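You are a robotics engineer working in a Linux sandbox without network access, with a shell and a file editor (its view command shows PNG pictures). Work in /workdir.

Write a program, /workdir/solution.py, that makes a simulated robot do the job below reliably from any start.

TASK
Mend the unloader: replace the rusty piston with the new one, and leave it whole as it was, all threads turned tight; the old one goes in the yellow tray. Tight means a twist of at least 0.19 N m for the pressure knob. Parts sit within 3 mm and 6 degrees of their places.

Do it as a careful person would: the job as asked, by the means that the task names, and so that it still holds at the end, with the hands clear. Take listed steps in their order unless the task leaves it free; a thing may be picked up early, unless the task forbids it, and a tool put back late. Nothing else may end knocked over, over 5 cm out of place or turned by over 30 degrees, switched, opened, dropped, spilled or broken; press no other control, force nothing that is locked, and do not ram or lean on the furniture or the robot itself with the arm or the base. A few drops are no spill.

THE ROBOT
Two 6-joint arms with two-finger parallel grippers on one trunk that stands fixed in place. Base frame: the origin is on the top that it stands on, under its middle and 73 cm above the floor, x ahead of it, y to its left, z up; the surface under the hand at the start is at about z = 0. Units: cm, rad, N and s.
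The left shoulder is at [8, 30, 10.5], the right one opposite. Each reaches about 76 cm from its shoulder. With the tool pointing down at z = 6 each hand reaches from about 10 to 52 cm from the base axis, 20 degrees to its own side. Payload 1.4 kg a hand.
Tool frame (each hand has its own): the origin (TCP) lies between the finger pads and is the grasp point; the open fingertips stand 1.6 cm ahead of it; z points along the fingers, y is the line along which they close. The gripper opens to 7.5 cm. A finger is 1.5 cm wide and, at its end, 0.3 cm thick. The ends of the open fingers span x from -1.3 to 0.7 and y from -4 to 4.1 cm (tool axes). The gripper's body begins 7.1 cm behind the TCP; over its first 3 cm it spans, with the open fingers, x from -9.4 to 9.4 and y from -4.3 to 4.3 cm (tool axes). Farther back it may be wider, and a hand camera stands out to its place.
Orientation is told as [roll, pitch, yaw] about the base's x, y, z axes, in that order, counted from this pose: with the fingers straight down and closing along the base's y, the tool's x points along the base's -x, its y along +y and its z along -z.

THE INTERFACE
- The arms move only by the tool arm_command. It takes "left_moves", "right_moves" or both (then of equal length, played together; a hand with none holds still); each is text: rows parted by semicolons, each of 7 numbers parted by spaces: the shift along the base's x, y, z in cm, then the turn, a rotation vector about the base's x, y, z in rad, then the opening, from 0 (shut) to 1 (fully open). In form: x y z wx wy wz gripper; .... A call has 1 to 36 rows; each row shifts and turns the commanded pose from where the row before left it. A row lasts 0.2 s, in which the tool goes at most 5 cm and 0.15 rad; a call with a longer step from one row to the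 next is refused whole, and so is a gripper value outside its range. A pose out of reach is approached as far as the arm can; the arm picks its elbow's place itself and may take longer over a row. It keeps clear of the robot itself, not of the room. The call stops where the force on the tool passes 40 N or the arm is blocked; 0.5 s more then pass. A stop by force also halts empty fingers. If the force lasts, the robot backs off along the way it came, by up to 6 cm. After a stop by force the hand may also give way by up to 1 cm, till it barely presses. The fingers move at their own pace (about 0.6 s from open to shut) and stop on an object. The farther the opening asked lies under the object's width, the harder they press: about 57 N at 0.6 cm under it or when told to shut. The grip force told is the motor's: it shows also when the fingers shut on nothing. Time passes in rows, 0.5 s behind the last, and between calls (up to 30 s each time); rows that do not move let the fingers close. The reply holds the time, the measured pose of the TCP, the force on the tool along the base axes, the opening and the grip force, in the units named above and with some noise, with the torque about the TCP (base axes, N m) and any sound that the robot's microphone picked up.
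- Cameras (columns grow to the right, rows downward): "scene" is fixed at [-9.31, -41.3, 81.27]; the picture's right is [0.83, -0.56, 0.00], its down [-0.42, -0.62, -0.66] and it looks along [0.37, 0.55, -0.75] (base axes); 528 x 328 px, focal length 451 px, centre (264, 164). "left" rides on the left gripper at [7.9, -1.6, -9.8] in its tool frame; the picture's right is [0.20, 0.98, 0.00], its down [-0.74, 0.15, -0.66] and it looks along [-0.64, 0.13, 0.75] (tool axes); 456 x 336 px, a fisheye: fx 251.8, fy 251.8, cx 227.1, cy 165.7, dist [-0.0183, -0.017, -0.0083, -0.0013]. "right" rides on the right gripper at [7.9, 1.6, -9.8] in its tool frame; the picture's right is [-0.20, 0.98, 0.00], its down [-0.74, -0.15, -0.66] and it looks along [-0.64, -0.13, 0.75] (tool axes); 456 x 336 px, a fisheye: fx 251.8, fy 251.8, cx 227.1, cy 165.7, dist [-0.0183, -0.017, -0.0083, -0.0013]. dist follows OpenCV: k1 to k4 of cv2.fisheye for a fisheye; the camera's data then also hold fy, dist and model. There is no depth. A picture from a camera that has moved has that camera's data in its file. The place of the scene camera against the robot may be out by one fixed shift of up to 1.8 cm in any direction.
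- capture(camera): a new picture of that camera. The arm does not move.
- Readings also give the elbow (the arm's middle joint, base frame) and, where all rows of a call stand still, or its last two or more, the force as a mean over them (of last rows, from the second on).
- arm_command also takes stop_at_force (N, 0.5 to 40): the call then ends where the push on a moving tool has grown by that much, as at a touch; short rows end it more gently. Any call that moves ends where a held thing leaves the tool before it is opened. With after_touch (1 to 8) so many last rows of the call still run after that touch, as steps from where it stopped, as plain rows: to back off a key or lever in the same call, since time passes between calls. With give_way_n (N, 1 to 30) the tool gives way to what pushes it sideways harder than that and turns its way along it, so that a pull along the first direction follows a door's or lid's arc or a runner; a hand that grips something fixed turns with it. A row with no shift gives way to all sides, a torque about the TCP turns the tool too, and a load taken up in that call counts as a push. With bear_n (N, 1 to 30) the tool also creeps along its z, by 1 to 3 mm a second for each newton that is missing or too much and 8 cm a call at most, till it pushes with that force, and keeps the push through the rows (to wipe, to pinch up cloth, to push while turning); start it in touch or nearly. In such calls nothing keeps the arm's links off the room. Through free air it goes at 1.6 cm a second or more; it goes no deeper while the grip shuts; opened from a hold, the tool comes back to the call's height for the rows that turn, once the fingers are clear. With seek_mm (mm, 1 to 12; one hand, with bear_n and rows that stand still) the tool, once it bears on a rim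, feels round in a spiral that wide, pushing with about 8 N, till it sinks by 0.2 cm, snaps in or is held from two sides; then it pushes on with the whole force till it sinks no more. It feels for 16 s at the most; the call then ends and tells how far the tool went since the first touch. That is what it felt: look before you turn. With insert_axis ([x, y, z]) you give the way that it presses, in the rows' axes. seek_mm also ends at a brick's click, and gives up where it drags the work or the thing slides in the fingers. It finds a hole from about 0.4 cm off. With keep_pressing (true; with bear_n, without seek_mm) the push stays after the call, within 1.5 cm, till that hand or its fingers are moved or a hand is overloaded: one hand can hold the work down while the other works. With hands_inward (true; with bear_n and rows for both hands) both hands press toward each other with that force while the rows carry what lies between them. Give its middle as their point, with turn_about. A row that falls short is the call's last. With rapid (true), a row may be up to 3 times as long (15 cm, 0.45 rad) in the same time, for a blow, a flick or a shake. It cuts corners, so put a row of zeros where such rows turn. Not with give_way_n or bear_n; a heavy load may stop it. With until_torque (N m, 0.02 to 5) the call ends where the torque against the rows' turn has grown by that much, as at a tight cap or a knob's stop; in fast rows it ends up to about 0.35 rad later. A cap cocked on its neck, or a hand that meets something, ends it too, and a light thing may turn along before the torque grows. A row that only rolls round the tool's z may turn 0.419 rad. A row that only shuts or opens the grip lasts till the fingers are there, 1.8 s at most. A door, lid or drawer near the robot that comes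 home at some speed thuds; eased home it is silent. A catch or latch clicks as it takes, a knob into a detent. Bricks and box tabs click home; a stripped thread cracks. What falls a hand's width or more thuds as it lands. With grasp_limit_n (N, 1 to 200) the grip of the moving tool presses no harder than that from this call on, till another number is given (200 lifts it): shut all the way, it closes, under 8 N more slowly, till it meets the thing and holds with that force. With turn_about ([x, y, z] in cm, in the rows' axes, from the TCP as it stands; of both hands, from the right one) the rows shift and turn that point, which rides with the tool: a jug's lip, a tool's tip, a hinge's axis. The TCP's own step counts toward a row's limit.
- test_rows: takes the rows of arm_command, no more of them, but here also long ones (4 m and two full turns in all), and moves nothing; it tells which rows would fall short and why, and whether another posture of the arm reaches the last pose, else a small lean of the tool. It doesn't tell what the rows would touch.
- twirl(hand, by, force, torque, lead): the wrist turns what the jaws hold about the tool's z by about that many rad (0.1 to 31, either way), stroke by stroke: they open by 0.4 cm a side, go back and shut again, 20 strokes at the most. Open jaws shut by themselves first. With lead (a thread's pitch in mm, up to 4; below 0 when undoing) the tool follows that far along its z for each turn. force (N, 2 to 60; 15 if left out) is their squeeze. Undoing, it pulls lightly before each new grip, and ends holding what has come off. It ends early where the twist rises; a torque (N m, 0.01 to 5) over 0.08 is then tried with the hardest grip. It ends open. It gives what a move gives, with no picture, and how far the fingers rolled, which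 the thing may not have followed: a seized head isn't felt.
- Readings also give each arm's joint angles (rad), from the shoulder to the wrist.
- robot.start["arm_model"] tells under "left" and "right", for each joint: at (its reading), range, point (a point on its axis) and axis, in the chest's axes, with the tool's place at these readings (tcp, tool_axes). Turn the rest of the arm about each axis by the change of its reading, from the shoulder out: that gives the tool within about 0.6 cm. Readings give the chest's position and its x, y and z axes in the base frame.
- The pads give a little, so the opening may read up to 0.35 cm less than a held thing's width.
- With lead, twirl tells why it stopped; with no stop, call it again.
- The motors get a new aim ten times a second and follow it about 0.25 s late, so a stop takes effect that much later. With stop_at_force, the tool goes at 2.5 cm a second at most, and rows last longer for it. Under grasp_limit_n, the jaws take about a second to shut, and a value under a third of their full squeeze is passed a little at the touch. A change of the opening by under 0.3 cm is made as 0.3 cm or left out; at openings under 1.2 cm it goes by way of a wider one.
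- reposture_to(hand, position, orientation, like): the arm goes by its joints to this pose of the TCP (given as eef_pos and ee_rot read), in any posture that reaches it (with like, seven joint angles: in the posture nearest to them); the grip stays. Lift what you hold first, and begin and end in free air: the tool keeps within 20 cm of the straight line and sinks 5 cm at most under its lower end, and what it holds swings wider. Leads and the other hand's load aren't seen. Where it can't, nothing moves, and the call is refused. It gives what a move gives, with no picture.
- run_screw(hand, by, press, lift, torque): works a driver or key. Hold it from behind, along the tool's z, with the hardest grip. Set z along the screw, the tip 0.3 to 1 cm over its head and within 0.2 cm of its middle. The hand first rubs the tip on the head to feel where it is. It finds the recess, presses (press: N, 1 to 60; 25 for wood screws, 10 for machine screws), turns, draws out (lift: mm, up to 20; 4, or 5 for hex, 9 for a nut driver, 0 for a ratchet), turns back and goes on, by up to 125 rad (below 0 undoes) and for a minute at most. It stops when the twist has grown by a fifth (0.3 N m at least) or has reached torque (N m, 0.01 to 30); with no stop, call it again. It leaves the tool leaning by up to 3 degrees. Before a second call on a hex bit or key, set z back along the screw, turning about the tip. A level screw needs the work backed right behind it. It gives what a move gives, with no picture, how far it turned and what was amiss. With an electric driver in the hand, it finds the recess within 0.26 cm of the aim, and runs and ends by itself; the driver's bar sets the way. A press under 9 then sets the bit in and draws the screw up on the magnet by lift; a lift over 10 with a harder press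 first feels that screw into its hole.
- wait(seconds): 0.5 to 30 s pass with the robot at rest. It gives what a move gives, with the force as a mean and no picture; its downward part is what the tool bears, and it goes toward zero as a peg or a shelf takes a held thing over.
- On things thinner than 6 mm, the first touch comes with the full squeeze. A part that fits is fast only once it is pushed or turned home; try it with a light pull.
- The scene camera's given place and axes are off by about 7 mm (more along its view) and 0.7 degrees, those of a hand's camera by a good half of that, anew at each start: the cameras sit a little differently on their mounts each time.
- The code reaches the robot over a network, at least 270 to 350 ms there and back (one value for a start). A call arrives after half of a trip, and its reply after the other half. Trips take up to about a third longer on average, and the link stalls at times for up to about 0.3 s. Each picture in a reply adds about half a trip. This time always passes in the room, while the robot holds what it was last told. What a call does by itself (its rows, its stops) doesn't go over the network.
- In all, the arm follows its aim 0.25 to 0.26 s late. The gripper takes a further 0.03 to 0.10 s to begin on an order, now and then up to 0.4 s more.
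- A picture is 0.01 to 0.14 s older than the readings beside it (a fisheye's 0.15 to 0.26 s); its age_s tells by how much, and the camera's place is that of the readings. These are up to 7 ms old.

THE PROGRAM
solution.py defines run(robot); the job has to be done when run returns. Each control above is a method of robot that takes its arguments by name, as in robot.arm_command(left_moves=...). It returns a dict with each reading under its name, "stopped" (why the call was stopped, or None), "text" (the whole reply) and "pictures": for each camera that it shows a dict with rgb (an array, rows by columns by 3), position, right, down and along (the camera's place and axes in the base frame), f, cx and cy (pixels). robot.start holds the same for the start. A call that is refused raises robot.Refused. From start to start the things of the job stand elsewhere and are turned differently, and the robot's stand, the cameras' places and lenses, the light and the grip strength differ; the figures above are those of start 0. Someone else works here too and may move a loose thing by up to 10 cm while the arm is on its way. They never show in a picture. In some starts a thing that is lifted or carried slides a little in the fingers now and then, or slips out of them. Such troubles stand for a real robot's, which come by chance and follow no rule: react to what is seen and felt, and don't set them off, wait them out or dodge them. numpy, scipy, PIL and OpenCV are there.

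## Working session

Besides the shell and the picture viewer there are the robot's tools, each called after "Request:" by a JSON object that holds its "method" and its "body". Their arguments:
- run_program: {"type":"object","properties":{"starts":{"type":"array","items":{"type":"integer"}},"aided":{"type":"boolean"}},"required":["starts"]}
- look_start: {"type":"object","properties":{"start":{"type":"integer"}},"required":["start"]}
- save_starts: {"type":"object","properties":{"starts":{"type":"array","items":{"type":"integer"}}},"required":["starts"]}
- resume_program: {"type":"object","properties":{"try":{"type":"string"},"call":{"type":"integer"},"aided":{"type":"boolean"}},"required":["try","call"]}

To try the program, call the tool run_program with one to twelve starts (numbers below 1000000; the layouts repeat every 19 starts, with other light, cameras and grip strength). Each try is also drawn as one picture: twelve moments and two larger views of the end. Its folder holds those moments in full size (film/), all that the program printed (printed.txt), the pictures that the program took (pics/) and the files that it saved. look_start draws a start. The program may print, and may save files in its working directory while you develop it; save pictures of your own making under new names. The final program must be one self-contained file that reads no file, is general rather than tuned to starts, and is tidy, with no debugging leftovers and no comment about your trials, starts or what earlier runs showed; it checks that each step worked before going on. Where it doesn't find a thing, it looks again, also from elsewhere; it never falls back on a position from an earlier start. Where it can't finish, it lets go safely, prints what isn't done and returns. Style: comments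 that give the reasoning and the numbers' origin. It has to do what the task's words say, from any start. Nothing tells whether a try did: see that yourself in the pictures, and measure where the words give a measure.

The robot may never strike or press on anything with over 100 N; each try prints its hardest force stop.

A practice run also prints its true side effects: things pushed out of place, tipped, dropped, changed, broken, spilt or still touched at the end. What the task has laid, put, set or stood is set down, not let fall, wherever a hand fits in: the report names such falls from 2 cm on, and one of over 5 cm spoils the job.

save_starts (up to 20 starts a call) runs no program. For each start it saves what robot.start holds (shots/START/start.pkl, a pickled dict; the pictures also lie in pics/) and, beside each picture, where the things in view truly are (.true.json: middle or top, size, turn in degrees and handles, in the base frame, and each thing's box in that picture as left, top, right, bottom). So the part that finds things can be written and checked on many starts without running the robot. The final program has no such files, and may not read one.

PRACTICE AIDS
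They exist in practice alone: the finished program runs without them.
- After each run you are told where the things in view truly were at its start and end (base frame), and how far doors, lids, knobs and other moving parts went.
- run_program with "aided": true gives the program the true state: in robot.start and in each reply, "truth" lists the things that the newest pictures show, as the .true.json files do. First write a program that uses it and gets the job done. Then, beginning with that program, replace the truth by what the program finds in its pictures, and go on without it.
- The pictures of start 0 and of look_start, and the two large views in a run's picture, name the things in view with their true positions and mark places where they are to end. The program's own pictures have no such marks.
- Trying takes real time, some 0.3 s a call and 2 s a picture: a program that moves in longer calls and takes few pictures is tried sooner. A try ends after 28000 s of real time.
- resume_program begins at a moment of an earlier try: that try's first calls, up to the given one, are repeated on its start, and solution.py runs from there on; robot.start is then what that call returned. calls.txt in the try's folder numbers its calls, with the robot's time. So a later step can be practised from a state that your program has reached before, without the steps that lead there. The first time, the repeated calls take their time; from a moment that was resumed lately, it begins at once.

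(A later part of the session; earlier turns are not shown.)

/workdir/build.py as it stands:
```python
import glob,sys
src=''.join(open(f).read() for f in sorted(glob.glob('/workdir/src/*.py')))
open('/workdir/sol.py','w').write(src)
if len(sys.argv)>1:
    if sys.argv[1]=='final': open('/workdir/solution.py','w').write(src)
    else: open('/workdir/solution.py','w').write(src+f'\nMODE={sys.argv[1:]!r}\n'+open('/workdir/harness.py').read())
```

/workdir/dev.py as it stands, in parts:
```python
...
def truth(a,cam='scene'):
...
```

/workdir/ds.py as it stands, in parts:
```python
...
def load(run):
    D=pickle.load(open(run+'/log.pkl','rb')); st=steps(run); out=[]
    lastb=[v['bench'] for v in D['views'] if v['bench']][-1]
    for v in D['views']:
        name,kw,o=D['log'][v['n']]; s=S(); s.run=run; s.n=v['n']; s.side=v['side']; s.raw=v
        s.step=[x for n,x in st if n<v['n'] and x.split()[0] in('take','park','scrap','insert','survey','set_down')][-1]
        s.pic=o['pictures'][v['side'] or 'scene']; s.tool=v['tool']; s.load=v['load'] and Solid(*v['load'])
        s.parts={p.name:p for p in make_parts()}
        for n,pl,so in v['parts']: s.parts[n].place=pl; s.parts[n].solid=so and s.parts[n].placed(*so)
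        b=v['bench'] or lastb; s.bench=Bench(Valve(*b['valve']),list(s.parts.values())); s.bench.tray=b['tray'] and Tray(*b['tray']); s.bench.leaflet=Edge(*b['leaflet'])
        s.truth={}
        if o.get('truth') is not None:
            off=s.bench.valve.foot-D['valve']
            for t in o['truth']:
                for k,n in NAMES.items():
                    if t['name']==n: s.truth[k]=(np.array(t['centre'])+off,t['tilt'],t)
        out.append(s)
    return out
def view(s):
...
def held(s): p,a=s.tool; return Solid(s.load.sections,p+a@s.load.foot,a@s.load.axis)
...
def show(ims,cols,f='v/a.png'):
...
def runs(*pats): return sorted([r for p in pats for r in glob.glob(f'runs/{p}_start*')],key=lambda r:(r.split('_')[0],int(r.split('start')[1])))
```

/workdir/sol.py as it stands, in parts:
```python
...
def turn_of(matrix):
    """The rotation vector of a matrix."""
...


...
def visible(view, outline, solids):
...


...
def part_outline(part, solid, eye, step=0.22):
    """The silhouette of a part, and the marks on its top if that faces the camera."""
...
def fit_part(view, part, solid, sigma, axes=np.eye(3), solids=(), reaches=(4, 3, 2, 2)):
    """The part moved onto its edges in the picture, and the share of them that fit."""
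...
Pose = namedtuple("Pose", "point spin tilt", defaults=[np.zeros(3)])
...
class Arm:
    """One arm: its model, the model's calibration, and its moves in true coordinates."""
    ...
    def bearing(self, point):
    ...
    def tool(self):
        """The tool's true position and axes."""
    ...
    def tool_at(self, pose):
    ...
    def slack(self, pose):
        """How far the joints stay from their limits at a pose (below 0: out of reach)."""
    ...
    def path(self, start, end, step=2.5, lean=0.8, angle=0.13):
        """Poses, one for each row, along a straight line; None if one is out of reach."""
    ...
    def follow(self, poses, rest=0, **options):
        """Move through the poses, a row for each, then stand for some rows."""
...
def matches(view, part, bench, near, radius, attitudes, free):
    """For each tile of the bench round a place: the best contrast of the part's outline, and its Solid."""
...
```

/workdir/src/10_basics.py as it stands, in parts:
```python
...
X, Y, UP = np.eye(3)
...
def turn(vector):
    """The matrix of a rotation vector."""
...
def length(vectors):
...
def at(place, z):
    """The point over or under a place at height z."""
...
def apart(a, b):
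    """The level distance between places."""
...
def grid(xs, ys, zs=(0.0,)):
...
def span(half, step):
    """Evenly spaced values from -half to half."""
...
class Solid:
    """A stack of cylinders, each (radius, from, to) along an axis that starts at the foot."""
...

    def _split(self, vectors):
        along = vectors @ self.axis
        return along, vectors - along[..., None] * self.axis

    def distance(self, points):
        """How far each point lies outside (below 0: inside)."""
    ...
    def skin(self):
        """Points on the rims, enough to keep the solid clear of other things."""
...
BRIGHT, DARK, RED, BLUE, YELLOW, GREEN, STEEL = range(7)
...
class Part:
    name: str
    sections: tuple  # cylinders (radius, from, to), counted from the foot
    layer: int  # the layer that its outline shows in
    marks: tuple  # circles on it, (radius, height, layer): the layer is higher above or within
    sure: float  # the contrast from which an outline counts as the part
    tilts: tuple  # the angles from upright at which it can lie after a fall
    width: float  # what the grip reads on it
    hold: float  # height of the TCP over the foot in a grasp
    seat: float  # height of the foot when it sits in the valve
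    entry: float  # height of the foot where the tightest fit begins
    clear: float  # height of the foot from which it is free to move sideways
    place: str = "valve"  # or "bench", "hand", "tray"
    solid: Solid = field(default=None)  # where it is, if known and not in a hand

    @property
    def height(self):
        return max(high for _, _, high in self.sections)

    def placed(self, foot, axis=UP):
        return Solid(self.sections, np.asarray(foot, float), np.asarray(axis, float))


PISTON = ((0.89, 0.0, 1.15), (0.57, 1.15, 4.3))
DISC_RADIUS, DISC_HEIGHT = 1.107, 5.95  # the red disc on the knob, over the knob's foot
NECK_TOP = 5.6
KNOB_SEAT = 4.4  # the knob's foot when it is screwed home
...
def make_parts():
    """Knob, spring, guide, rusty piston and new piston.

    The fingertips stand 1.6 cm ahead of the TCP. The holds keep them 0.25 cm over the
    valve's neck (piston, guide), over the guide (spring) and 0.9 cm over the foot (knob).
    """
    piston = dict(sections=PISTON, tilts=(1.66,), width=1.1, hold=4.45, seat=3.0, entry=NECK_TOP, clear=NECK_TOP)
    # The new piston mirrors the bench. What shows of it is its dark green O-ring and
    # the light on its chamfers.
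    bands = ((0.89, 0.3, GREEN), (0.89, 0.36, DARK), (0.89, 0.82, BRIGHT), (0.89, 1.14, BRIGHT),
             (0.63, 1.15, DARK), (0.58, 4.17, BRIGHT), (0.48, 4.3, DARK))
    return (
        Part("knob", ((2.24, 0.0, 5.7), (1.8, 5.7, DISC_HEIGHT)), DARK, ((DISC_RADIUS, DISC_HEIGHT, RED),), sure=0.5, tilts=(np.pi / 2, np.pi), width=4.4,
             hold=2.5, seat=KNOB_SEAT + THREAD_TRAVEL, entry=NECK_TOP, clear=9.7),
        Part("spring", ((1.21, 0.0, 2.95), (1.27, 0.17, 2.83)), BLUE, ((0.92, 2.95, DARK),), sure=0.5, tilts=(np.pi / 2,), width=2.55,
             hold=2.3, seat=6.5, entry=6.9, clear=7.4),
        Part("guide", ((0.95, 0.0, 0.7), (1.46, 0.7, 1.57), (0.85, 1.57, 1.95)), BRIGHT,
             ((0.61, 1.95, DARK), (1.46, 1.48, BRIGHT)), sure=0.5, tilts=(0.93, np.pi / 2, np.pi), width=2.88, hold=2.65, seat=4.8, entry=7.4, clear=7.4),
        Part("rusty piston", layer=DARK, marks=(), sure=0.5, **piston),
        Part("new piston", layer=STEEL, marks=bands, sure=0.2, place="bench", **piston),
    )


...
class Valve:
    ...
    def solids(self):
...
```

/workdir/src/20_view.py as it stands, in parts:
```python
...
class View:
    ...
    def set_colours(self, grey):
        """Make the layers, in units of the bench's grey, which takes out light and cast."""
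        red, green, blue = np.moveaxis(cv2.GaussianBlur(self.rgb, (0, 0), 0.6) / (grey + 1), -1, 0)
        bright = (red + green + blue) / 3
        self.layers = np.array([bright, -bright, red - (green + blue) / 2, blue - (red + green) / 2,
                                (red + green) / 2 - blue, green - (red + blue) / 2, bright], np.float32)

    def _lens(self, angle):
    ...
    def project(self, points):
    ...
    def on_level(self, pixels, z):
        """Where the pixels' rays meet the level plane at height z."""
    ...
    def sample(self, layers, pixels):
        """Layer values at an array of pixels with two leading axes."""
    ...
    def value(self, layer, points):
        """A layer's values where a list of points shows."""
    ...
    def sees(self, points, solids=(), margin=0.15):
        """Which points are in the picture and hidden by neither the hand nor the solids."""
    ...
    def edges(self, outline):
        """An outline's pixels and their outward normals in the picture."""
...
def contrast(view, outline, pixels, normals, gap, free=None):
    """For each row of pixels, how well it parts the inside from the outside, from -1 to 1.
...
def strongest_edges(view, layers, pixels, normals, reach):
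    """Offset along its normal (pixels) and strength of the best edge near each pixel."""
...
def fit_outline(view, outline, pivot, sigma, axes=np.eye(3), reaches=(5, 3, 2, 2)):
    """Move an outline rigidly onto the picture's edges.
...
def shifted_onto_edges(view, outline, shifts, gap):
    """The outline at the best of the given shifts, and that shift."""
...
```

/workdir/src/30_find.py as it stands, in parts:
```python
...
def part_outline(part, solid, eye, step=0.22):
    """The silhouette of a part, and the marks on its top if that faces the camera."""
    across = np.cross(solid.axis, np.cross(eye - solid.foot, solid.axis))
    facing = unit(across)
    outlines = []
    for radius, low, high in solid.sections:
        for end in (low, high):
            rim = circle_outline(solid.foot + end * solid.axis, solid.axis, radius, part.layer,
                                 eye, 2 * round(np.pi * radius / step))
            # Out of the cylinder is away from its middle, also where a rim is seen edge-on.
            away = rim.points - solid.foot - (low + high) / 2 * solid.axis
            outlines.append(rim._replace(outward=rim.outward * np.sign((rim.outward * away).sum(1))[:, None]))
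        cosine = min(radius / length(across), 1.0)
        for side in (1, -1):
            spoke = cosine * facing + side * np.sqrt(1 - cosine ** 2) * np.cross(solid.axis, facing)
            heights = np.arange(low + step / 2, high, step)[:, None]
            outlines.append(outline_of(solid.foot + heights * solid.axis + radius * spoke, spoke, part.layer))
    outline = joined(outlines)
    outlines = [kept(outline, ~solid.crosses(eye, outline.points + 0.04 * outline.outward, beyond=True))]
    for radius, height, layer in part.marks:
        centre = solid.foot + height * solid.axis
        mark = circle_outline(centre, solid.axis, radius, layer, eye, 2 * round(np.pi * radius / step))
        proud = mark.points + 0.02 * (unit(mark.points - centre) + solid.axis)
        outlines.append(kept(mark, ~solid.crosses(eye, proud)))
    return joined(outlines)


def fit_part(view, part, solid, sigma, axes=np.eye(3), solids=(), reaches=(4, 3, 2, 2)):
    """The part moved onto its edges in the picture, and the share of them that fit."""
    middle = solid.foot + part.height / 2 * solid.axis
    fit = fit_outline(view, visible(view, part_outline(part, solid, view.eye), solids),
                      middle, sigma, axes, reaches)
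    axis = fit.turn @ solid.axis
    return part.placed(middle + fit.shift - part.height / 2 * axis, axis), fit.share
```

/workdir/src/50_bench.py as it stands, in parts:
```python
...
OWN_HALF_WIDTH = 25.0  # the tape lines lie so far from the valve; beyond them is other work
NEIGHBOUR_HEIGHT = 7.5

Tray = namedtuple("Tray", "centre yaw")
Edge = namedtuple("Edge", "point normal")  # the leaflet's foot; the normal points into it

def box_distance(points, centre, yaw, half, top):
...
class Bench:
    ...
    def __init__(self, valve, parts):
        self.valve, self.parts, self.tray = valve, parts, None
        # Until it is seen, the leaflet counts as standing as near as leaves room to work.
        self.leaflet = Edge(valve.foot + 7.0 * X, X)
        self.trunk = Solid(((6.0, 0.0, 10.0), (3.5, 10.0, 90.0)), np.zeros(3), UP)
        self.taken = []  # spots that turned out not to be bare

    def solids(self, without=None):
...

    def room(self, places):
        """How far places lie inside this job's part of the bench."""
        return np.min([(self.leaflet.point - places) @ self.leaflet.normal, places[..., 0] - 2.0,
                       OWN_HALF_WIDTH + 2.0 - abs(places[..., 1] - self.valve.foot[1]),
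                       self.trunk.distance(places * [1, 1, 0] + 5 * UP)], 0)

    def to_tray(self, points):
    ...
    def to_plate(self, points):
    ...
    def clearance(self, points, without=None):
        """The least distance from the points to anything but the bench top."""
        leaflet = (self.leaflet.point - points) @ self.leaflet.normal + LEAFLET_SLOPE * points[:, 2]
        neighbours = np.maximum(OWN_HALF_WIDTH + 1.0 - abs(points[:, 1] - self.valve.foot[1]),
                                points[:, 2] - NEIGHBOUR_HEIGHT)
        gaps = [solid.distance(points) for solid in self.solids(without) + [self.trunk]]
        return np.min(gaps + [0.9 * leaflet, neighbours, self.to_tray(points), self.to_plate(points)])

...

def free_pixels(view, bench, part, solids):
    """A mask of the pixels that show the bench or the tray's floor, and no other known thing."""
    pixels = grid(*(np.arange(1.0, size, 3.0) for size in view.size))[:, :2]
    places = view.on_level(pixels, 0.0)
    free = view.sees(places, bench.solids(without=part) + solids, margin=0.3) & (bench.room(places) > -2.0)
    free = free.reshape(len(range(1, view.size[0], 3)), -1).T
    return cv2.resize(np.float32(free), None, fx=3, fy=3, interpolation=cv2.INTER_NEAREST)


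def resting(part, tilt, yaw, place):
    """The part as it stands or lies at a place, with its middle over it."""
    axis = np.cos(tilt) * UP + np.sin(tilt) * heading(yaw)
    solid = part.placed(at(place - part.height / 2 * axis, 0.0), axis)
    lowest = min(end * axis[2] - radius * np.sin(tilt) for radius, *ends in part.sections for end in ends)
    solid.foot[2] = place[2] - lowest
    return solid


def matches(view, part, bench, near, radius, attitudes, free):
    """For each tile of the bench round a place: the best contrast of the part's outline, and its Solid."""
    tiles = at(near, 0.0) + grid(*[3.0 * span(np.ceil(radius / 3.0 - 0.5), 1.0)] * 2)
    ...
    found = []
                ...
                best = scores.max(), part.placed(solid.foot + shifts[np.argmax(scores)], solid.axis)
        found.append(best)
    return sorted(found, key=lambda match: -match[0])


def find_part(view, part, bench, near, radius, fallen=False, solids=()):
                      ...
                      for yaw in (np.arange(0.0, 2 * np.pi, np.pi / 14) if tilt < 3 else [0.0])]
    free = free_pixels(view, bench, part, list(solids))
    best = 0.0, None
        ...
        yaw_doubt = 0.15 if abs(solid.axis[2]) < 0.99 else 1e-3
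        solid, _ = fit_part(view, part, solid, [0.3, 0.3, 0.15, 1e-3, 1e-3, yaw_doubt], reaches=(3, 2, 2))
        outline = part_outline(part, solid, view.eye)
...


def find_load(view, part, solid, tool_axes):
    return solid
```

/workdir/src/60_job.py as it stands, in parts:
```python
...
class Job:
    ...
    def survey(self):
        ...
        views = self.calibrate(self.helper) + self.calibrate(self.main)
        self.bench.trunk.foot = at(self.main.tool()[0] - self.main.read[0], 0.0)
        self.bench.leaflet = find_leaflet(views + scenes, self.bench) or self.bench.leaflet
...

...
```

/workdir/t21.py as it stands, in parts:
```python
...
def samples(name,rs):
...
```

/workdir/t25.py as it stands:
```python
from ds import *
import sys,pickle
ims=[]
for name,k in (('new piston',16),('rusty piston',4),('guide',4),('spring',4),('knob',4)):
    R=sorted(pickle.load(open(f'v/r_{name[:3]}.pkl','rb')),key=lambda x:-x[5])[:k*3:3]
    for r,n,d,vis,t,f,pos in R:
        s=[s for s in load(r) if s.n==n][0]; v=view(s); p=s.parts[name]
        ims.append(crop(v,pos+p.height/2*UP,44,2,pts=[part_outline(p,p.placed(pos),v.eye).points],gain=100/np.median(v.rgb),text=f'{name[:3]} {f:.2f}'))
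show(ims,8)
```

```bash
cd /workdir && python - <<'E'
s=open('src/10_basics.py').read()
s=s.replace('''    sure: float  # the contrast''','''    tint: float  # its blue layer over its bright one
    sure: float  # the contrast''')
s=s.replace("RED),), sure=0.5","RED),), tint=0.0, sure=0.55").replace("DARK),), sure=0.5","DARK),), tint=0.85, sure=0.45").replace("BRIGHT)), sure=0.5","BRIGHT)), tint=-0.1, sure=0.5")
s=s.replace("marks=(), sure=0.5","marks=(), tint=-0.65, sure=0.5").replace("marks=bands, sure=0.2","marks=bands, tint=0.0, sure=0.25")
open('src/10_basics.py','w').write(s)
s=open('src/30_find.py').read()
s=s.replace("cosine = min(radius / length(across), 1.0)","cosine = radius / max(length(across), radius)")
open('src/30_find.py','w').write(s)
s=open('src/50_bench.py').read()
a=s.index("def free_pixels("); b=s.index("def resting(")
s=s[:a]+'''def free_pixels(view, bench, part, solids):
    """A mask of the pixels that show neither the hand nor another known thing."""
    columns, rows = (np.arange(1.0, size, 3.0) for size in view.size)
    places = view.on_level(grid(columns, rows)[:, :2], 0.0)
    free = (view.sees(places, bench.solids(without=part) + list(solids), margin=0.3)
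            & (bench.room(places) > 0.4) & (bench.to_plate(places) > 0.4))
    free = cv2.resize(np.float32(free.reshape(len(columns), -1).T), tuple(view.size),
                      interpolation=cv2.INTER_NEAREST)
    if part.layer == STEEL:  # any edge counts for steel, so those of tray, tape and brass must go
        yellow = np.uint8(view.layers[YELLOW] > 0.4 * view.layers[BRIGHT] + 0.1)
        free *= 1 - cv2.dilate(cv2.erode(yellow, np.ones((2, 2))), np.ones((7, 7)))
    return free


def has_tint(view, part, solid):
    inside = (solid.skin() + solid.foot + part.height / 2 * solid.axis) / 2
    return abs(np.median(view.value(BLUE, inside) / (view.value(BRIGHT, inside) + 0.02)) - part.tint) < 0.35


'''+s[b:]
s=s.replace('''        found.append(best)
''','''        if best[0] > 0.6 * part.sure and has_tint(view, part, best[1]):
            found.append(best)
''')
s=s.replace("free_pixels(view, bench, part, list(solids))","free_pixels(view, bench, part, solids)")
open('src/50_bench.py','w').write(s)
E
python build.py; (python t24.py 'new piston' 021 2; python t24.py knob 021 4;  python t24.py 'rusty piston' 021 4) > v/o1.txt 2>&1 & (python t24.py spring 021 3; python t24.py guide 021 2) > v/o2.txt 2>&1; wait; cat v/o1.txt v/o2.txt; sed -i 's/ for r,n,d,vis,t,f,pos in R:/ for r,n,d,vis,t,f,pos in [x for x in R if x[5]>0]:/' t25.py; python t25.py
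```

```text
new piston 131 s/view 0.45
  dist 0 19 10 true pct0/10/50 [0.28 0.32 0.38]
  dist 19 24 14 true pct0/10/50 [0.36 0.38 0.51]
  dist 24 30 18 true pct0/10/50 [0.43 0.48 0.55]
  dist 30 40 2 true pct0/10/50 [0.56 0.56 0.57]
  false pct50/90/100 [0.23 0.28 0.35]
knob 127 s/view 0.34
  dist 0 19 14 true pct0/10/50 [0.69 0.77 0.88]
  dist 19 24 25 true pct0/10/50 [0.91 0.98 1.  ]
  dist 24 30 3 true pct0/10/50 [1. 1. 1.]
  false pct50/90/100 [0.   0.   0.41]
rusty piston 92 s/view 0.22
  dist 0 19 14 true pct0/10/50 [0.76 0.78 0.9 ]
  dist 19 24 4 true pct0/10/50 [0.94 0.95 0.97]
  dist 24 30 7 true pct0/10/50 [0. 0. 0.]
  dist 30 40 2 true pct0/10/50 [0.  0.1 0.5]
  false pct50/90/100 [0.   0.51 0.67]
spring 117 s/view 0.29
  dist 0 19 27 true pct0/10/50 [0.   0.62 0.9 ]
  dist 19 24 13 true pct0/10/50 [0.8  0.84 0.88]
  dist 24 30 10 true pct0/10/50 [0.76 0.77 0.86]
  false pct50/90/100 [0.  0.  0.4]
guide 96 s/view 0.33
  dist 0 19 23 true pct0/10/50 [0.76 0.81 0.97]
  dist 19 24 15 true pct0/10/50 [0.92 0.93 0.96]
  dist 24 30 14 true pct0/10/50 [0.89 0.9  0.93]
  false pct50/90/100 [0.   0.37 0.65]
```

View /workdir/v/a.png

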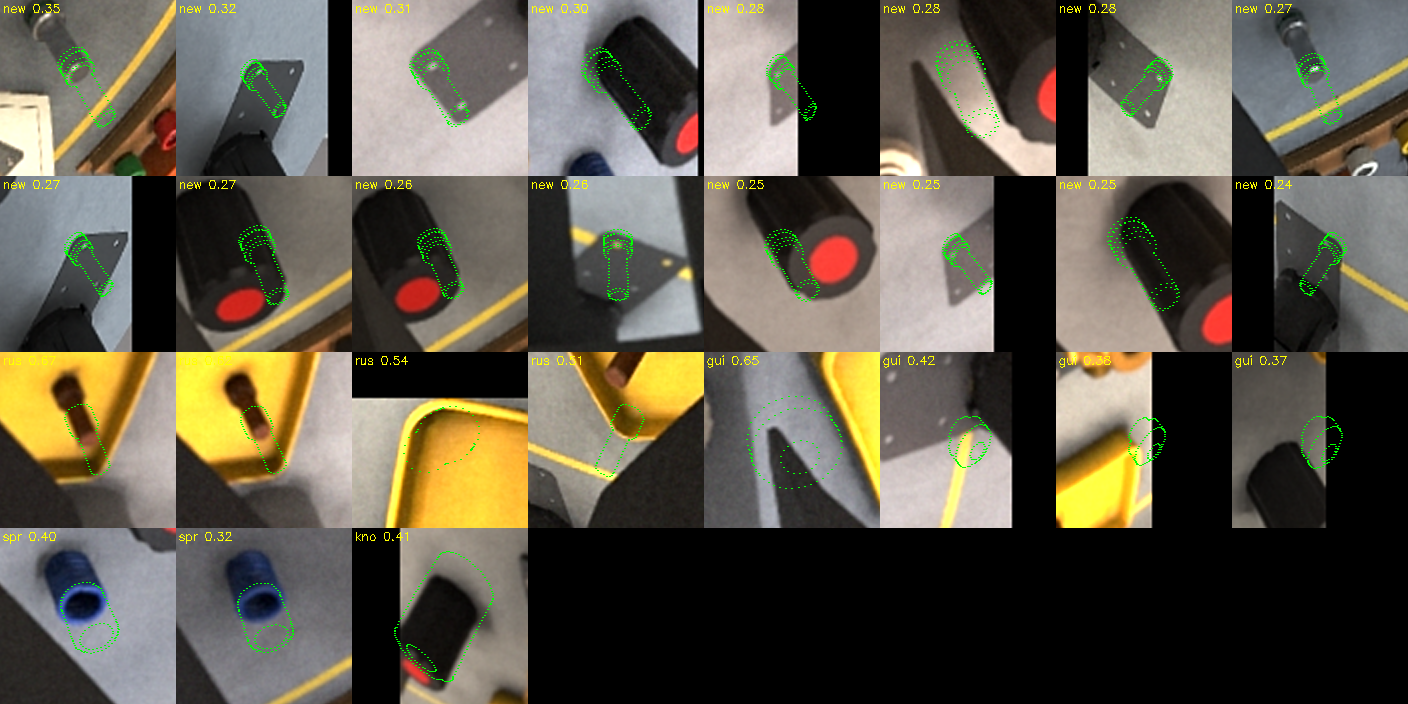

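```bash
cd /workdir && cat > t27.py <<'E'
from ds import *
import sys,pickle
name='new piston'; T=[];F=[]
def feats(v,p,so):
    so,_=fit_part(v,p,so,[.3,.3,.15,1e-3,1e-3,1e-3],reaches=(3,2,2))
    o=part_outline(p,so,v.eye,.15); px,n=v.edges(o)
    st=v.sample(o.layers,(px-1.3*n)[None])[0]-v.sample(o.layers,(px+1.3*n)[None])[0]
    c=np.clip(st/.1,-1,1); sg=(o.layers!=STEEL)&(o.layers!=GREEN); z=(o.points-so.foot)[:,2]
    g=o.points[o.layers==GREEN]
    gr=lambda dz:v.value(GREEN,g+dz*UP).mean()
    G=gr(.22)-(gr(-.6)+gr(1.1))/2
    return [length(so.foot-v.eye),contrast(v,o,px[None],n,1.3)[0],c[sg&(z<2)].mean(),c[sg&(z>2)].mean(),G*10,G/v.value(BRIGHT,g+.22*UP).mean()*10]
for r in runs('021'):
    D=[s for s in load(r) if s.side and s.parts[name].place=='bench' and s.step!='survey']
    for s in D[::2]+D[-2:]:
        v=view(s); p=s.parts[name]; ex=[held(s)] if s.load else []
        free=free_pixels(v,s.bench,p,ex); M=matches(v,p,s.bench,v.eye,40,[(0,0)],free)
        c=s.truth[name][0] if name in s.truth else p.solid.foot
        true=[m for m in M if apart(m[1].foot,c)<1.2]; false=[m for m in M if apart(m[1].foot,c)>4.5]
        o=part_outline(p,p.placed(at(c,0)),v.eye); vis=cv2.remap(free,np.float32(v.project(o.points))[None],None,0).mean()
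        if true and vis>.9: T.append(feats(v,p,true[0][1]))
        for m in false[:2]: F.append(feats(v,p,m[1]))
print('dist contrast head top green relgreen')
for A in (T,F): print(len(A)); print(np.percentile(A,[0,5,50,95,100],axis=0))
pickle.dump((T,F),open('v/tf.pkl','wb'))
E
python t27.py; python - <<'E'
from ds import *
ims=[]
for r in runs('021')[:12]:
    for s in load(r):
        if s.side and s.step!='survey':
            v=view(s)
            for y in (30,-30):
                P=np.array([6.,y*.85,0])
                if v.sees(P+grid([-5,5],[-4,4])).all() and len(ims)<4 and length(P-v.eye)<33:
                    g=grid(np.arange(-4,20,.05),y+np.arange(-14,14,.05)).reshape(480,560,3)+s.bench.valve.foot-pickle.load(open(r+'/log.pkl','rb'))['valve']
                    u=v.project(g).astype(np.float32); im=cv2.remap(v.rgb,u[...,0],u[...,1],1).astype(np.uint8); im[::40]=(0,255,0); im[:,::40]=(0,255,0); ims.append(cv2.resize(im,None,fx=.67,fy=.67,interpolation=3)); print(r,y)
            if len(ims)%1==0 and ims and r[-1] in '9': break
show(ims,4)
E
```

```text
dist contrast head top green relgreen
61
[[15.61  0.26  0.02 -0.3   0.02  0.02]
 [16.2   0.34  0.28 -0.18  0.08  0.21]
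 [21.65  0.48  0.47  0.37  0.27  0.61]
 [30.74  0.64  0.75  0.75  0.57  1.36]
 [36.    0.68  0.84  0.84  0.72  1.9 ]]
264
[[17.16  0.08 -0.19 -0.29 -0.62 -0.63]
 [18.93  0.13 -0.11 -0.15 -0.09 -0.13]
 [26.02  0.2   0.1   0.04 -0.   -0.  ]
 [38.82  0.33  0.39  0.26  0.08  0.18]
 [41.81  0.4   0.46  0.52  0.27  0.68]]
runs/021_start6 -30
runs/021_start6 -30
runs/021_start14 30
runs/021_start14 30
```

View /workdir/v/a.png

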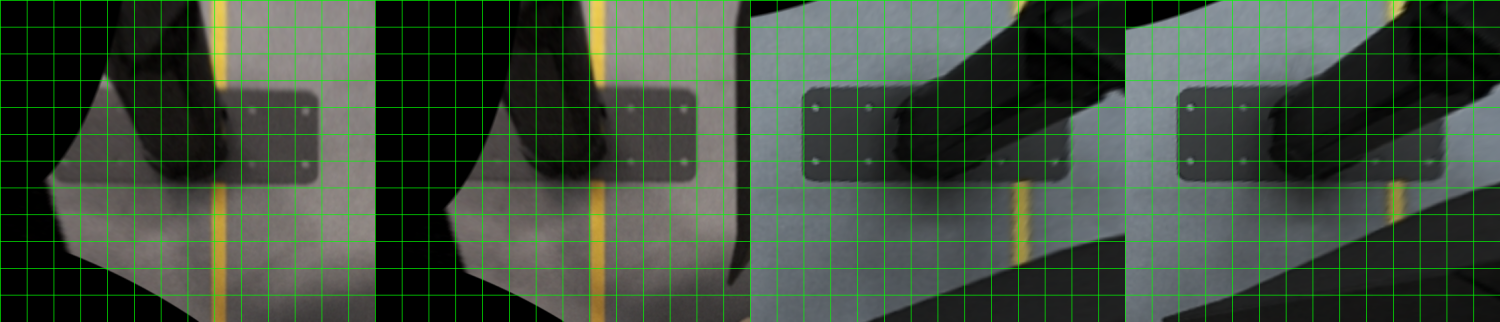

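```bash
cd /workdir && python - <<'E'
s=open('src/20_view.py').read()
s=s.replace('''        self.layers = np.array([bright, -bright, red - (green + blue) / 2, blue - (red + green) / 2,
                                (red + green) / 2 - blue, green - (red + blue) / 2, bright], np.float32)
''','''        faint_green = 5 * cv2.GaussianBlur(green - (red + blue) / 2, (0, 0), 0.8)  # for the O-ring
        self.layers = np.array([bright, -bright, red - (green + blue) / 2, blue - (red + green) / 2,
                                (red + green) / 2 - blue, faint_green, bright], np.float32)
''')
open('src/20_view.py','w').write(s)
s=open('src/10_basics.py').read()
s=s.replace("tint=0.85","tint=0.7").replace("tint=-0.65, sure=0.5","tint=-0.7, sure=0.5").replace("(0.89, 0.3, GREEN)","(0.89, 0.25, GREEN)")
open('src/10_basics.py','w').write(s)
s=open('src/50_bench.py').read()
s=s.replace('''        self.trunk = Solid(((6.0, 0.0, 10.0), (3.5, 10.0, 90.0)), np.zeros(3), UP)
        self.taken = []  # spots that turned out not to be bare
''','''        self.origin = np.zeros(3)  # the robot's, among things that are placed by the valve
''')
s=s.replace('''    def room(self, places):
        """How far places lie inside this job's part of the bench."""
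        return np.min([(self.leaflet.point - places) @ self.leaflet.normal, places[..., 0] - 2.0,
                       OWN_HALF_WIDTH + 2.0 - abs(places[..., 1] - self.valve.foot[1]),
                       self.trunk.distance(places * [1, 1, 0] + 5 * UP)], 0)
''','''    def columns(self):
        """The robot's trunk and the feet of its arms."""
        return [Solid(TRUNK, self.origin, UP)] + [Solid(ARM_FOOT, self.origin + foot, UP) for foot in ARM_FEET]

    def room(self, places):
        """How far places lie inside this job's part of the bench."""
        level = places * [1, 1, 0]
        gaps = [box_distance(level, self.origin + foot, 0.0, ARM_PLATE_HALF, 9.0) for foot in ARM_FEET]
        return np.min(gaps + [(self.leaflet.point - places) @ self.leaflet.normal, places[..., 0] - 2.0,
                              OWN_HALF_WIDTH + 2.0 - abs(places[..., 1] - self.valve.foot[1]),
                              self.columns()[0].distance(level + 5 * UP)], 0)
''')
s=s.replace("self.solids(without) + [self.trunk]]","self.solids(without) + self.columns()]")
s=s.replace("NEIGHBOUR_HEIGHT = 7.5\n","""NEIGHBOUR_HEIGHT = 7.5
TRUNK = ((6.0, 0.0, 10.0), (3.5, 10.0, 90.0))
ARM_FEET, ARM_FOOT, ARM_PLATE_HALF = grid([6.0], [30.0, -30.0]), ((4.0, 0.0, 12.0),), (3.7, 10.2)
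""")
s=s.replace("bench.solids(without=part) + list(solids), margin=0.3)","bench.solids(without=part) + bench.columns() + list(solids), margin=0.4)")
s=s.replace('''    return abs(np.median(view.value(BLUE, inside) / (view.value(BRIGHT, inside) + 0.02)) - part.tint) < 0.35
''','''    tint = np.median(view.value(BLUE, inside) / (view.value(BRIGHT, inside) + 0.02))
    return abs(np.clip(tint, -0.7, 0.7) - part.tint) < 0.35
''')
a=s.index("def find_load(")
s=s[:a]+'''def find_load(view, part, solid, tool_axes):
    """A held part as the picture shows it, and whether it has slid.

    The pads let it slide in their plane and pivot about their closing line only.
    """
    middle = solid.foot + part.height / 2 * solid.axis
    # Along the sight line a shift hardly shows, so the search runs along the fingers, as a slide does.
    shifts = span(2.0, 0.08)[:, None] * tool_axes[:, 2]
    tried = []
    for pitch in span(0.4, 0.08):
        axis = turn(pitch * tool_axes[:, 1]) @ solid.axis
        outline = visible(view, part_outline(part, part.placed(middle - part.height / 2 * axis, axis), view.eye), ())
        scores = contrast(view, outline, view.project(outline.points + shifts[:, None]), view.edges(outline)[1], 1.3)
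        tried += [(score * (1 - 0.5 * abs(pitch) - 0.1 * length(shift)), pitch, middle + shift - part.height / 2 * axis, axis)
                  for score, shift in zip(scores, shifts)]
    _, pitch, foot, axis = max(tried, key=lambda one: one[0])
    slid = abs(pitch) > 0.1 or length(foot + part.height / 2 * axis - middle) > 0.5
    if slid:
        solid, _ = fit_part(view, part, part.placed(foot, axis), [0.2, 0.03, 0.4, 0.003, 0.1, 0.003], tool_axes)
    else:
        solid, _ = fit_part(view, part, solid, [0.2, 0.03, 0.1, 0.003, 0.01, 0.003], tool_axes, reaches=(5, 3, 2, 1.5))
    return solid, slid
'''
open('src/50_bench.py','w').write(s)
s=open('src/60_job.py').read()
s=s.replace("self.bench.trunk.foot = at(","self.bench.origin = at(")
open('src/60_job.py','w').write(s)
s=open('ds.py').read()
s=s.replace("        s.truth={}\n","        s.truth={}\n        if D['valve'] is not None: s.bench.origin=s.bench.valve.foot-D['valve']\n")
open('ds.py','w').write(s)
E
python build.py; cat > t28.py <<'E'
from t21 import *
HH={'new piston':2.2,'rusty piston':2.2,'spring':1.6,'guide':1.05,'knob':3.}
rng=np.random.default_rng(0)
for name in sys.argv[1:]:
    D=[d for d in samples(name,runs('020','021')) if d[1]=='hover']
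    for mode in ('same','slid'):
        E=[];SL=[]
        for s,_,c in D:
            v=view(s); p=[q for q in make_parts() if q.name==name][0]; A=s.tool[1]; foot=c-HH[name]*UP
            d=rng.normal(size=3)*[.1,0,.12]; pitch=0
            if mode=='slid': d=d+[0,0,-rng.uniform(.6,1.2)]; pitch=rng.uniform(-.25,.25)
            ax=turn(pitch*A[:,1])@UP
            f,sl=find_load(v,p,p.placed(c+A@d-HH[name]*ax,ax),A)
            E.append([*((f.foot-foot)@A),np.degrees(f.axis@A[:,0]-UP@A[:,0])]); SL.append(sl)
        E=np.array(E); print(name,mode,len(E),'slid',np.mean(SL).round(2),'median',np.median(E,0),'sd',E.std(0),'max',abs(E).max(0))
E
python t28.py 'new piston' guide spring knob 'rusty piston' > v/o1.txt 2>&1 & python t24.py 'new piston' 021 2; wait; cat v/o1.txt
```

```text
new piston 131 s/view 0.44
  dist 0 19 10 true pct0/10/50 [0.29 0.33 0.41]
  dist 19 24 14 true pct0/10/50 [0.37 0.38 0.53]
  dist 24 30 18 true pct0/10/50 [0.45 0.52 0.59]
  dist 30 40 2 true pct0/10/50 [0.6  0.6  0.62]
  false pct50/90/100 [0.2  0.27 0.36]
new piston same 24 slid 0.04 median [ 0.01  0.    0.01 -0.04] sd [0.05 0.03 0.11 0.51] max [0.14 0.09 0.46 2.1 ]
new piston slid 24 slid 1.0 median [0.01 0.   0.02 0.02] sd [0.07 0.03 0.14 0.69] max [0.14 0.08 0.36 1.74]
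guide same 45 slid 0.27 median [ 0.07 -0.01 -0.07 -0.  ] sd [0.06 0.03 0.15 2.08] max [0.21 0.07 0.56 7.85]
guide slid 45 slid 0.96 median [ 0.11 -0.01 -0.07 -0.22] sd [0.07 0.03 0.26 4.1 ] max [ 0.22  0.07  0.79 10.43]
spring same 37 slid 0.0 median [ 0.04 -0.01  0.01  0.23] sd [0.05 0.03 0.08 0.34] max [0.13 0.09 0.21 1.2 ]
spring slid 37 slid 1.0 median [ 0.04 -0.   -0.07  0.73] sd [0.12 0.02 0.16 4.56] max [ 0.39  0.06  0.7  14.92]
knob same 29 slid 0.03 median [ 0.06 -0.    0.02  0.11] sd [0.05 0.04 0.05 0.33] max [0.17 0.08 0.16 0.77]
knob slid 29 slid 1.0 median [0.06 0.   0.03 0.2 ] sd [0.29 0.04 0.38 5.77] max [ 1.13  0.1   1.35 21.07]
rusty piston same 13 slid 0.85 median [ 0.33 -0.01  0.16 -4.01] sd [0.27 0.02 0.77 7.73] max [ 0.61  0.04  2.12 15.76]
rusty piston slid 13 slid 1.0 median [ 0.38 -0.03  0.15 -6.92] sd [0.24 0.03 0.87 6.28] max [ 0.63  0.06  2.19 14.61]
```

```bash
cd /workdir && python - <<'E'
s=open('src/50_bench.py').read()
a=s.index("def find_load(")
s=s[:a]+'''def find_load(view, part, solid, tool_axes):
    """A held part as the picture shows it, and whether it has slid.

    The pads let it slide in their plane and pivot about their closing line only.
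    """
    def fitted(start, doubt, reaches):
        fit = fit_part(view, part, start, doubt, tool_axes, reaches=reaches)
        return sharpness(view, visible(view, part_outline(part, fit, view.eye), ())), fit

    firm = fitted(solid, [0.2, 0.03, 0.1, 0.003, 0.01, 0.003], (5, 3, 2, 1.5))
    slid = []
    for pitch in span(0.4, 0.1):
        start = part.about(solid.middle, turn(pitch * tool_axes[:, 1]) @ solid.axis)
        outline = visible(view, part_outline(part, start, view.eye), ())
        # Along the sight line a shift hardly shows, so the search runs along the fingers only.
        _, shift = shifted_onto_edges(view, outline, span(2.0, 0.08)[:, None] * tool_axes[:, 2], 1.3)
        slid.append(fitted(part.placed(start.foot + shift, start.axis), [0.2, 0.03, 0.4, 0.003, 0.1, 0.003], (4, 3, 2, 1.5)))
    slid = max(slid, key=lambda fit: fit[0])
    return (slid[1], True) if slid[0] > 1.12 * firm[0] else (firm[1], False)


def sharpness(view, outline):
    """How strong the edges are that lie right on an outline."""
    pixels, normals = view.edges(outline)
    offsets, strength = strongest_edges(view, outline.layers, pixels, normals, 2)
    return np.mean(np.tanh(np.maximum(strength, 0) / 0.1) / (1 + (offsets / 0.7) ** 2))
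'''
s=s.replace("solid, _ = fit_part(view, part, solid, [0.3","solid = fit_part(view, part, solid, [0.3")
s=s.replace("(solid.skin() + solid.foot + part.height / 2 * solid.axis) / 2","(solid.skin() + solid.middle) / 2")
s=s.replace("solid = part.placed(at(place - part.height / 2 * axis, 0.0), axis)","solid = part.about(place, axis)")
open('src/50_bench.py','w').write(s)
s=open('src/30_find.py').read()
a=s.index("def fit_part(")
s=s[:a]+'''def fit_part(view, part, solid, sigma, axes=np.eye(3), solids=(), reaches=(4, 3, 2, 2)):
    """The part moved onto its edges in the picture."""
    fit = fit_outline(view, visible(view, part_outline(part, solid, view.eye), solids),
                      solid.middle, sigma, axes, reaches)
    return part.about(solid.middle + fit.shift, fit.turn @ solid.axis)
'''
open('src/30_find.py','w').write(s)
s=open('src/10_basics.py').read()
s=s.replace('''    def _split(self, vectors):''','''    @property
    def middle(self):
        return self.foot + max(high for _, _, high in self.sections) / 2 * self.axis

    def _split(self, vectors):''')
s=s.replace('''np.asarray(axis, float))

''','''np.asarray(axis, float))

    def about(self, middle, axis):
        return self.placed(middle - self.height / 2 * axis, axis)

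''')
s=s.replace("(1.46, 0.7, 1.57)","(1.475, 0.7, 1.57)").replace("(1.46, 1.48, BRIGHT)","(1.475, 1.48, BRIGHT)")
open('src/10_basics.py','w').write(s)
E
python build.py; python t28.py 'new piston' guide > v/o1.txt 2>&1 & python t28.py spring knob; wait; cat v/o1.txt
```

```text
spring same 37 slid 0.11 median [ 0.04 -0.    0.01  0.21] sd [0.09 0.03 0.09 3.75] max [ 0.4   0.09  0.34 16.5 ]
spring slid 37 slid 1.0 median [ 0.05 -0.   -0.06  0.62] sd [0.12 0.02 0.16 5.53] max [ 0.35  0.05  0.61 18.18]
knob same 29 slid 0.0 median [ 0.06 -0.    0.01  0.17] sd [0.05 0.04 0.05 0.33] max [0.17 0.08 0.11 0.78]
knob slid 29 slid 1.0 median [ 0.06 -0.01  0.04  0.12] sd [0.06 0.03 0.13 1.05] max [0.2  0.08 0.53 4.64]
new piston same 24 slid 0.0 median [ 0.01  0.    0.01 -0.04] sd [0.04 0.03 0.07 0.3 ] max [0.11 0.09 0.22 0.69]
new piston slid 24 slid 0.96 median [ 0.03 -0.   -0.02  0.02] sd [0.11 0.04 0.2  1.76] max [0.41 0.11 0.52 7.97]
guide same 45 slid 0.07 median [ 0.04 -0.   -0.05  0.07] sd [0.05 0.03 0.11 1.09] max [0.15 0.06 0.55 6.95]
guide slid 45 slid 1.0 median [ 0.06 -0.01 -0.03  0.46] sd [0.06 0.02 0.17 3.93] max [ 0.15  0.06  0.77 24.51]
```

```bash
cd /workdir
cp sol.py solution.py; cat >> solution.py <<'E'

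def run(robot):
    import pickle
    rng=np.random.default_rng(1); out=[]
    arm=Arm(robot,'left'); arm.grip=7.5
    arm.follow(arm.path(arm.pose(),Pose(np.array([24.,22.,11.]),0.0)))
    while len(out)<420:
        p=np.array([rng.uniform(4,24),rng.uniform(-2,34),rng.choice([2.5,4.5,10.])]); spin=rng.uniform(-1.8,1.8)
        pose=Pose(p,spin)
        if length(p[:2])<9 or arm.slack(pose)<.05: continue
        pos,ax=arm.tool_at(pose); row=np.r_[pos-arm.aim[0],turn_of(ax@arm.aim[1].T)]
        if length(row[3:])>2.9: continue
        try: o=robot.test_rows(left_moves=' '.join(f'{x:.4f}' for x in [*row,1.0]))
        except robot.Refused as e: o={'text':'REF '+str(e)}
        out.append((p,spin,o['text']))
    pickle.dump(out,open('probe.pkl','wb'))
E
```

```text
(no output)
```

Request:
{"method": "run_program", "body": {"starts": [0], "aided": true}}

```text
start 0: the program ran to its end; ended at 127 s after 421 calls; force stops 0; side effects: none; picture: runs/022_start0/film.png
truly, at the start (base frame, cm): new piston middle [38.5, 5.2, 2.2], turned -63.0 degrees; pressure knob middle [29.5, 2.0, 7.4], turned -90.0 degrees; scrap top [16.3, -1.6, 0.4], turned 167.0 degrees; green spray tip middle [37.3, 31.5, 2.1], turned -90.0 degrees; red spray tip middle [32.9, 31.5, 2.1], turned -90.0 degrees; nozzle cone middle [30.5, -28.0, 3.4], turned -90.0 degrees; rotor middle [33.5, -36.0, 1.9], turned -90.0 degrees; black spray tip middle [28.5, 31.5, 2.1], turned -90.0 degrees; white spray tip middle [24.1, 31.5, 2.1], turned -90.0 degrees; gauze filter middle [24.5, -36.0, 1.3], turned -90.0 degrees; yellow spray tip middle [19.7, 31.5, 2.1], turned -90.0 degrees; nozzle inlet body middle [30.5, -47.0, 2.2], turned -90.0 degrees; control panel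 middle [32.0, 51.5, 2.3], turned -90.0 degrees; leaflet middle [57.9, -47.0, 13.3], turned -90.0 degrees; hour meter middle [18.5, 39.0, 1.3], turned -102.0 degrees; leaflet middle [57.9, 51.5, 13.3], turned -90.0 degrees
truly, at the end (base frame, cm): new piston middle [38.5, 5.2, 2.2], turned -63.0 degrees; pressure knob middle [29.5, 2.0, 7.4], turned -90.0 degrees; scrap top [16.3, -1.6, 0.4], turned 167.0 degrees; nozzle cone middle [30.5, -28.0, 3.4], turned -90.0 degrees; white spray tip middle [24.1, 31.5, 2.1], turned -90.0 degrees; rotor middle [33.5, -36.0, 1.9], turned -90.0 degrees; yellow spray tip middle [19.7, 31.5, 2.1], turned -90.0 degrees; black spray tip middle [28.5, 31.5, 2.1], turned -90.0 degrees; red spray tip middle [32.9, 31.5, 2.1], turned -90.0 degrees; green spray tip middle [37.3, 31.5, 2.1], turned -90.0 degrees; gauze filter middle [24.5, -36.0, 1.3], turned -90.0 degrees; hour meter middle [18.5, 39.0, 1.3], turned -102.0 degrees; nozzle inlet body middle [30.5, -47.0, 2.2], turned -90.0 degrees; leaflet middle [57.9, -47.0, 13.3], turned -90.0 degrees; yellow tray middle [16.3, -1.6, 1.1], turned 167.0 degrees; pressure gauge middle [18.3, 47.0, 1.4], turned -65.0 degrees
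```

```bash
cd /workdir && python - <<'E'
from ds import *
import re,collections
P=pickle.load(open('runs/022_start0/probe.pkl','rb'))
print(collections.Counter(re.sub(r'[-\d.]+','#',t)[:170] for _,_,t in P).most_common(6))
class R: start=pickle.load(open('runs/020_start0/log.pkl','rb'))['log'][0][2]
arm=Arm(R,'left'); print(np.round(arm.limits,2).tolist())
A=[]
for p,spin,t in P:
    sk=arm.skin(Pose(p,spin),7.5)
    A.append(['body' in t or 'itself' in t,apart(sk,np.zeros(3)).min(),apart(sk[sk[:,2]<17],arm.base).min(),apart(p,arm.base),p[0],p[1],p[2],spin,arm.bearing(p)])
A=np.array(A); B=A[A[:,0]>0]; G=A[A[:,0]==0]; print(len(B),len(G))
print('bad by trunk distance'); print(np.histogram(B[:,1],[0,2,4,6,7,8,9,10,11,12,14,40])[0]); print(np.histogram(G[:,1],[0,2,4,6,7,8,9,10,11,12,14,40])[0])
k=B[:,1]>9; print(B[k][np.argsort(-B[k,2])][:14]); k=G[:,1]>9; print(np.histogram(G[k,2],[0,2,4,6,7,8,9,10,11,12,14,40])[0])
E
```

```text
[('every row is in reach', 300), ("left hand would fall short: row # (row #: the arm would meet the robot's body; short by # cm and # rad; no clear posture reaches the last pose from here)", 75), ("left hand would fall short: row # (row #: the arm would meet the robot's body; short by # cm and # rad; no clear posture reaches the last pose from here; it does with the", 44), ("left hand would fall short: row # (row #: the arm would meet the robot's body; short by # cm and # rad; another posture of the arm reaches the last pose)", 1)]
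[[-2.58, 3.02], [-1.54, 2.06], [0.03, 3.05], [-1.54, 1.54], [0.03, 3.11], [-2.06, 2.06]]
120 300
bad by trunk distance
[ 6  3  0  0  3  3  2  4  6 12 81]
[  3  15  31  15   9  13  11  10  18  30 145]
[[ 1.   12.05  8.02 14.   13.2  17.99  4.5  -1.69 -1.03]
 [ 1.   14.5   7.2  13.17 14.58 20.02  4.5  -1.68 -0.86]
 [ 1.   12.81  7.07 12.92 11.37 18.25  4.5   1.3  -1.14]
 [ 1.   11.69  6.94 13.15 11.22 17.93  4.5  -1.79 -1.16]
 [ 1.   11.91  6.69 12.61 11.85 18.82  2.5  -1.5  -1.09]
 [ 1.   24.29  6.65 12.55 18.53 29.25  2.5  -1.62 -0.06]
 [ 1.   13.53  6.61 12.56 13.09 19.64  4.5  -1.45 -0.97]
 [ 1.   14.91  6.6   8.61 10.74 22.82 10.   -0.54 -0.99]
 [ 1.   14.12  6.55 12.54  9.11 17.85  4.5   1.04 -1.32]
 [ 1.    9.97  6.43 14.14 10.17 16.48  4.5  -0.86 -1.27]
 [ 1.   24.23  6.13 15.52 19.75 22.8   2.5  -0.04 -0.48]
 [ 1.   11.27  6.04 12.02 10.26 18.76  2.5   1.7  -1.21]
 [ 1.   29.12  5.89 15.44 21.42 29.26  2.5  -0.14 -0.05]
 [ 1.   13.36  5.87 11.78  6.37 18.22  4.5   1.37 -1.54]]
[ 2  7  9 13 13 17 10 14  8 23 98]
```

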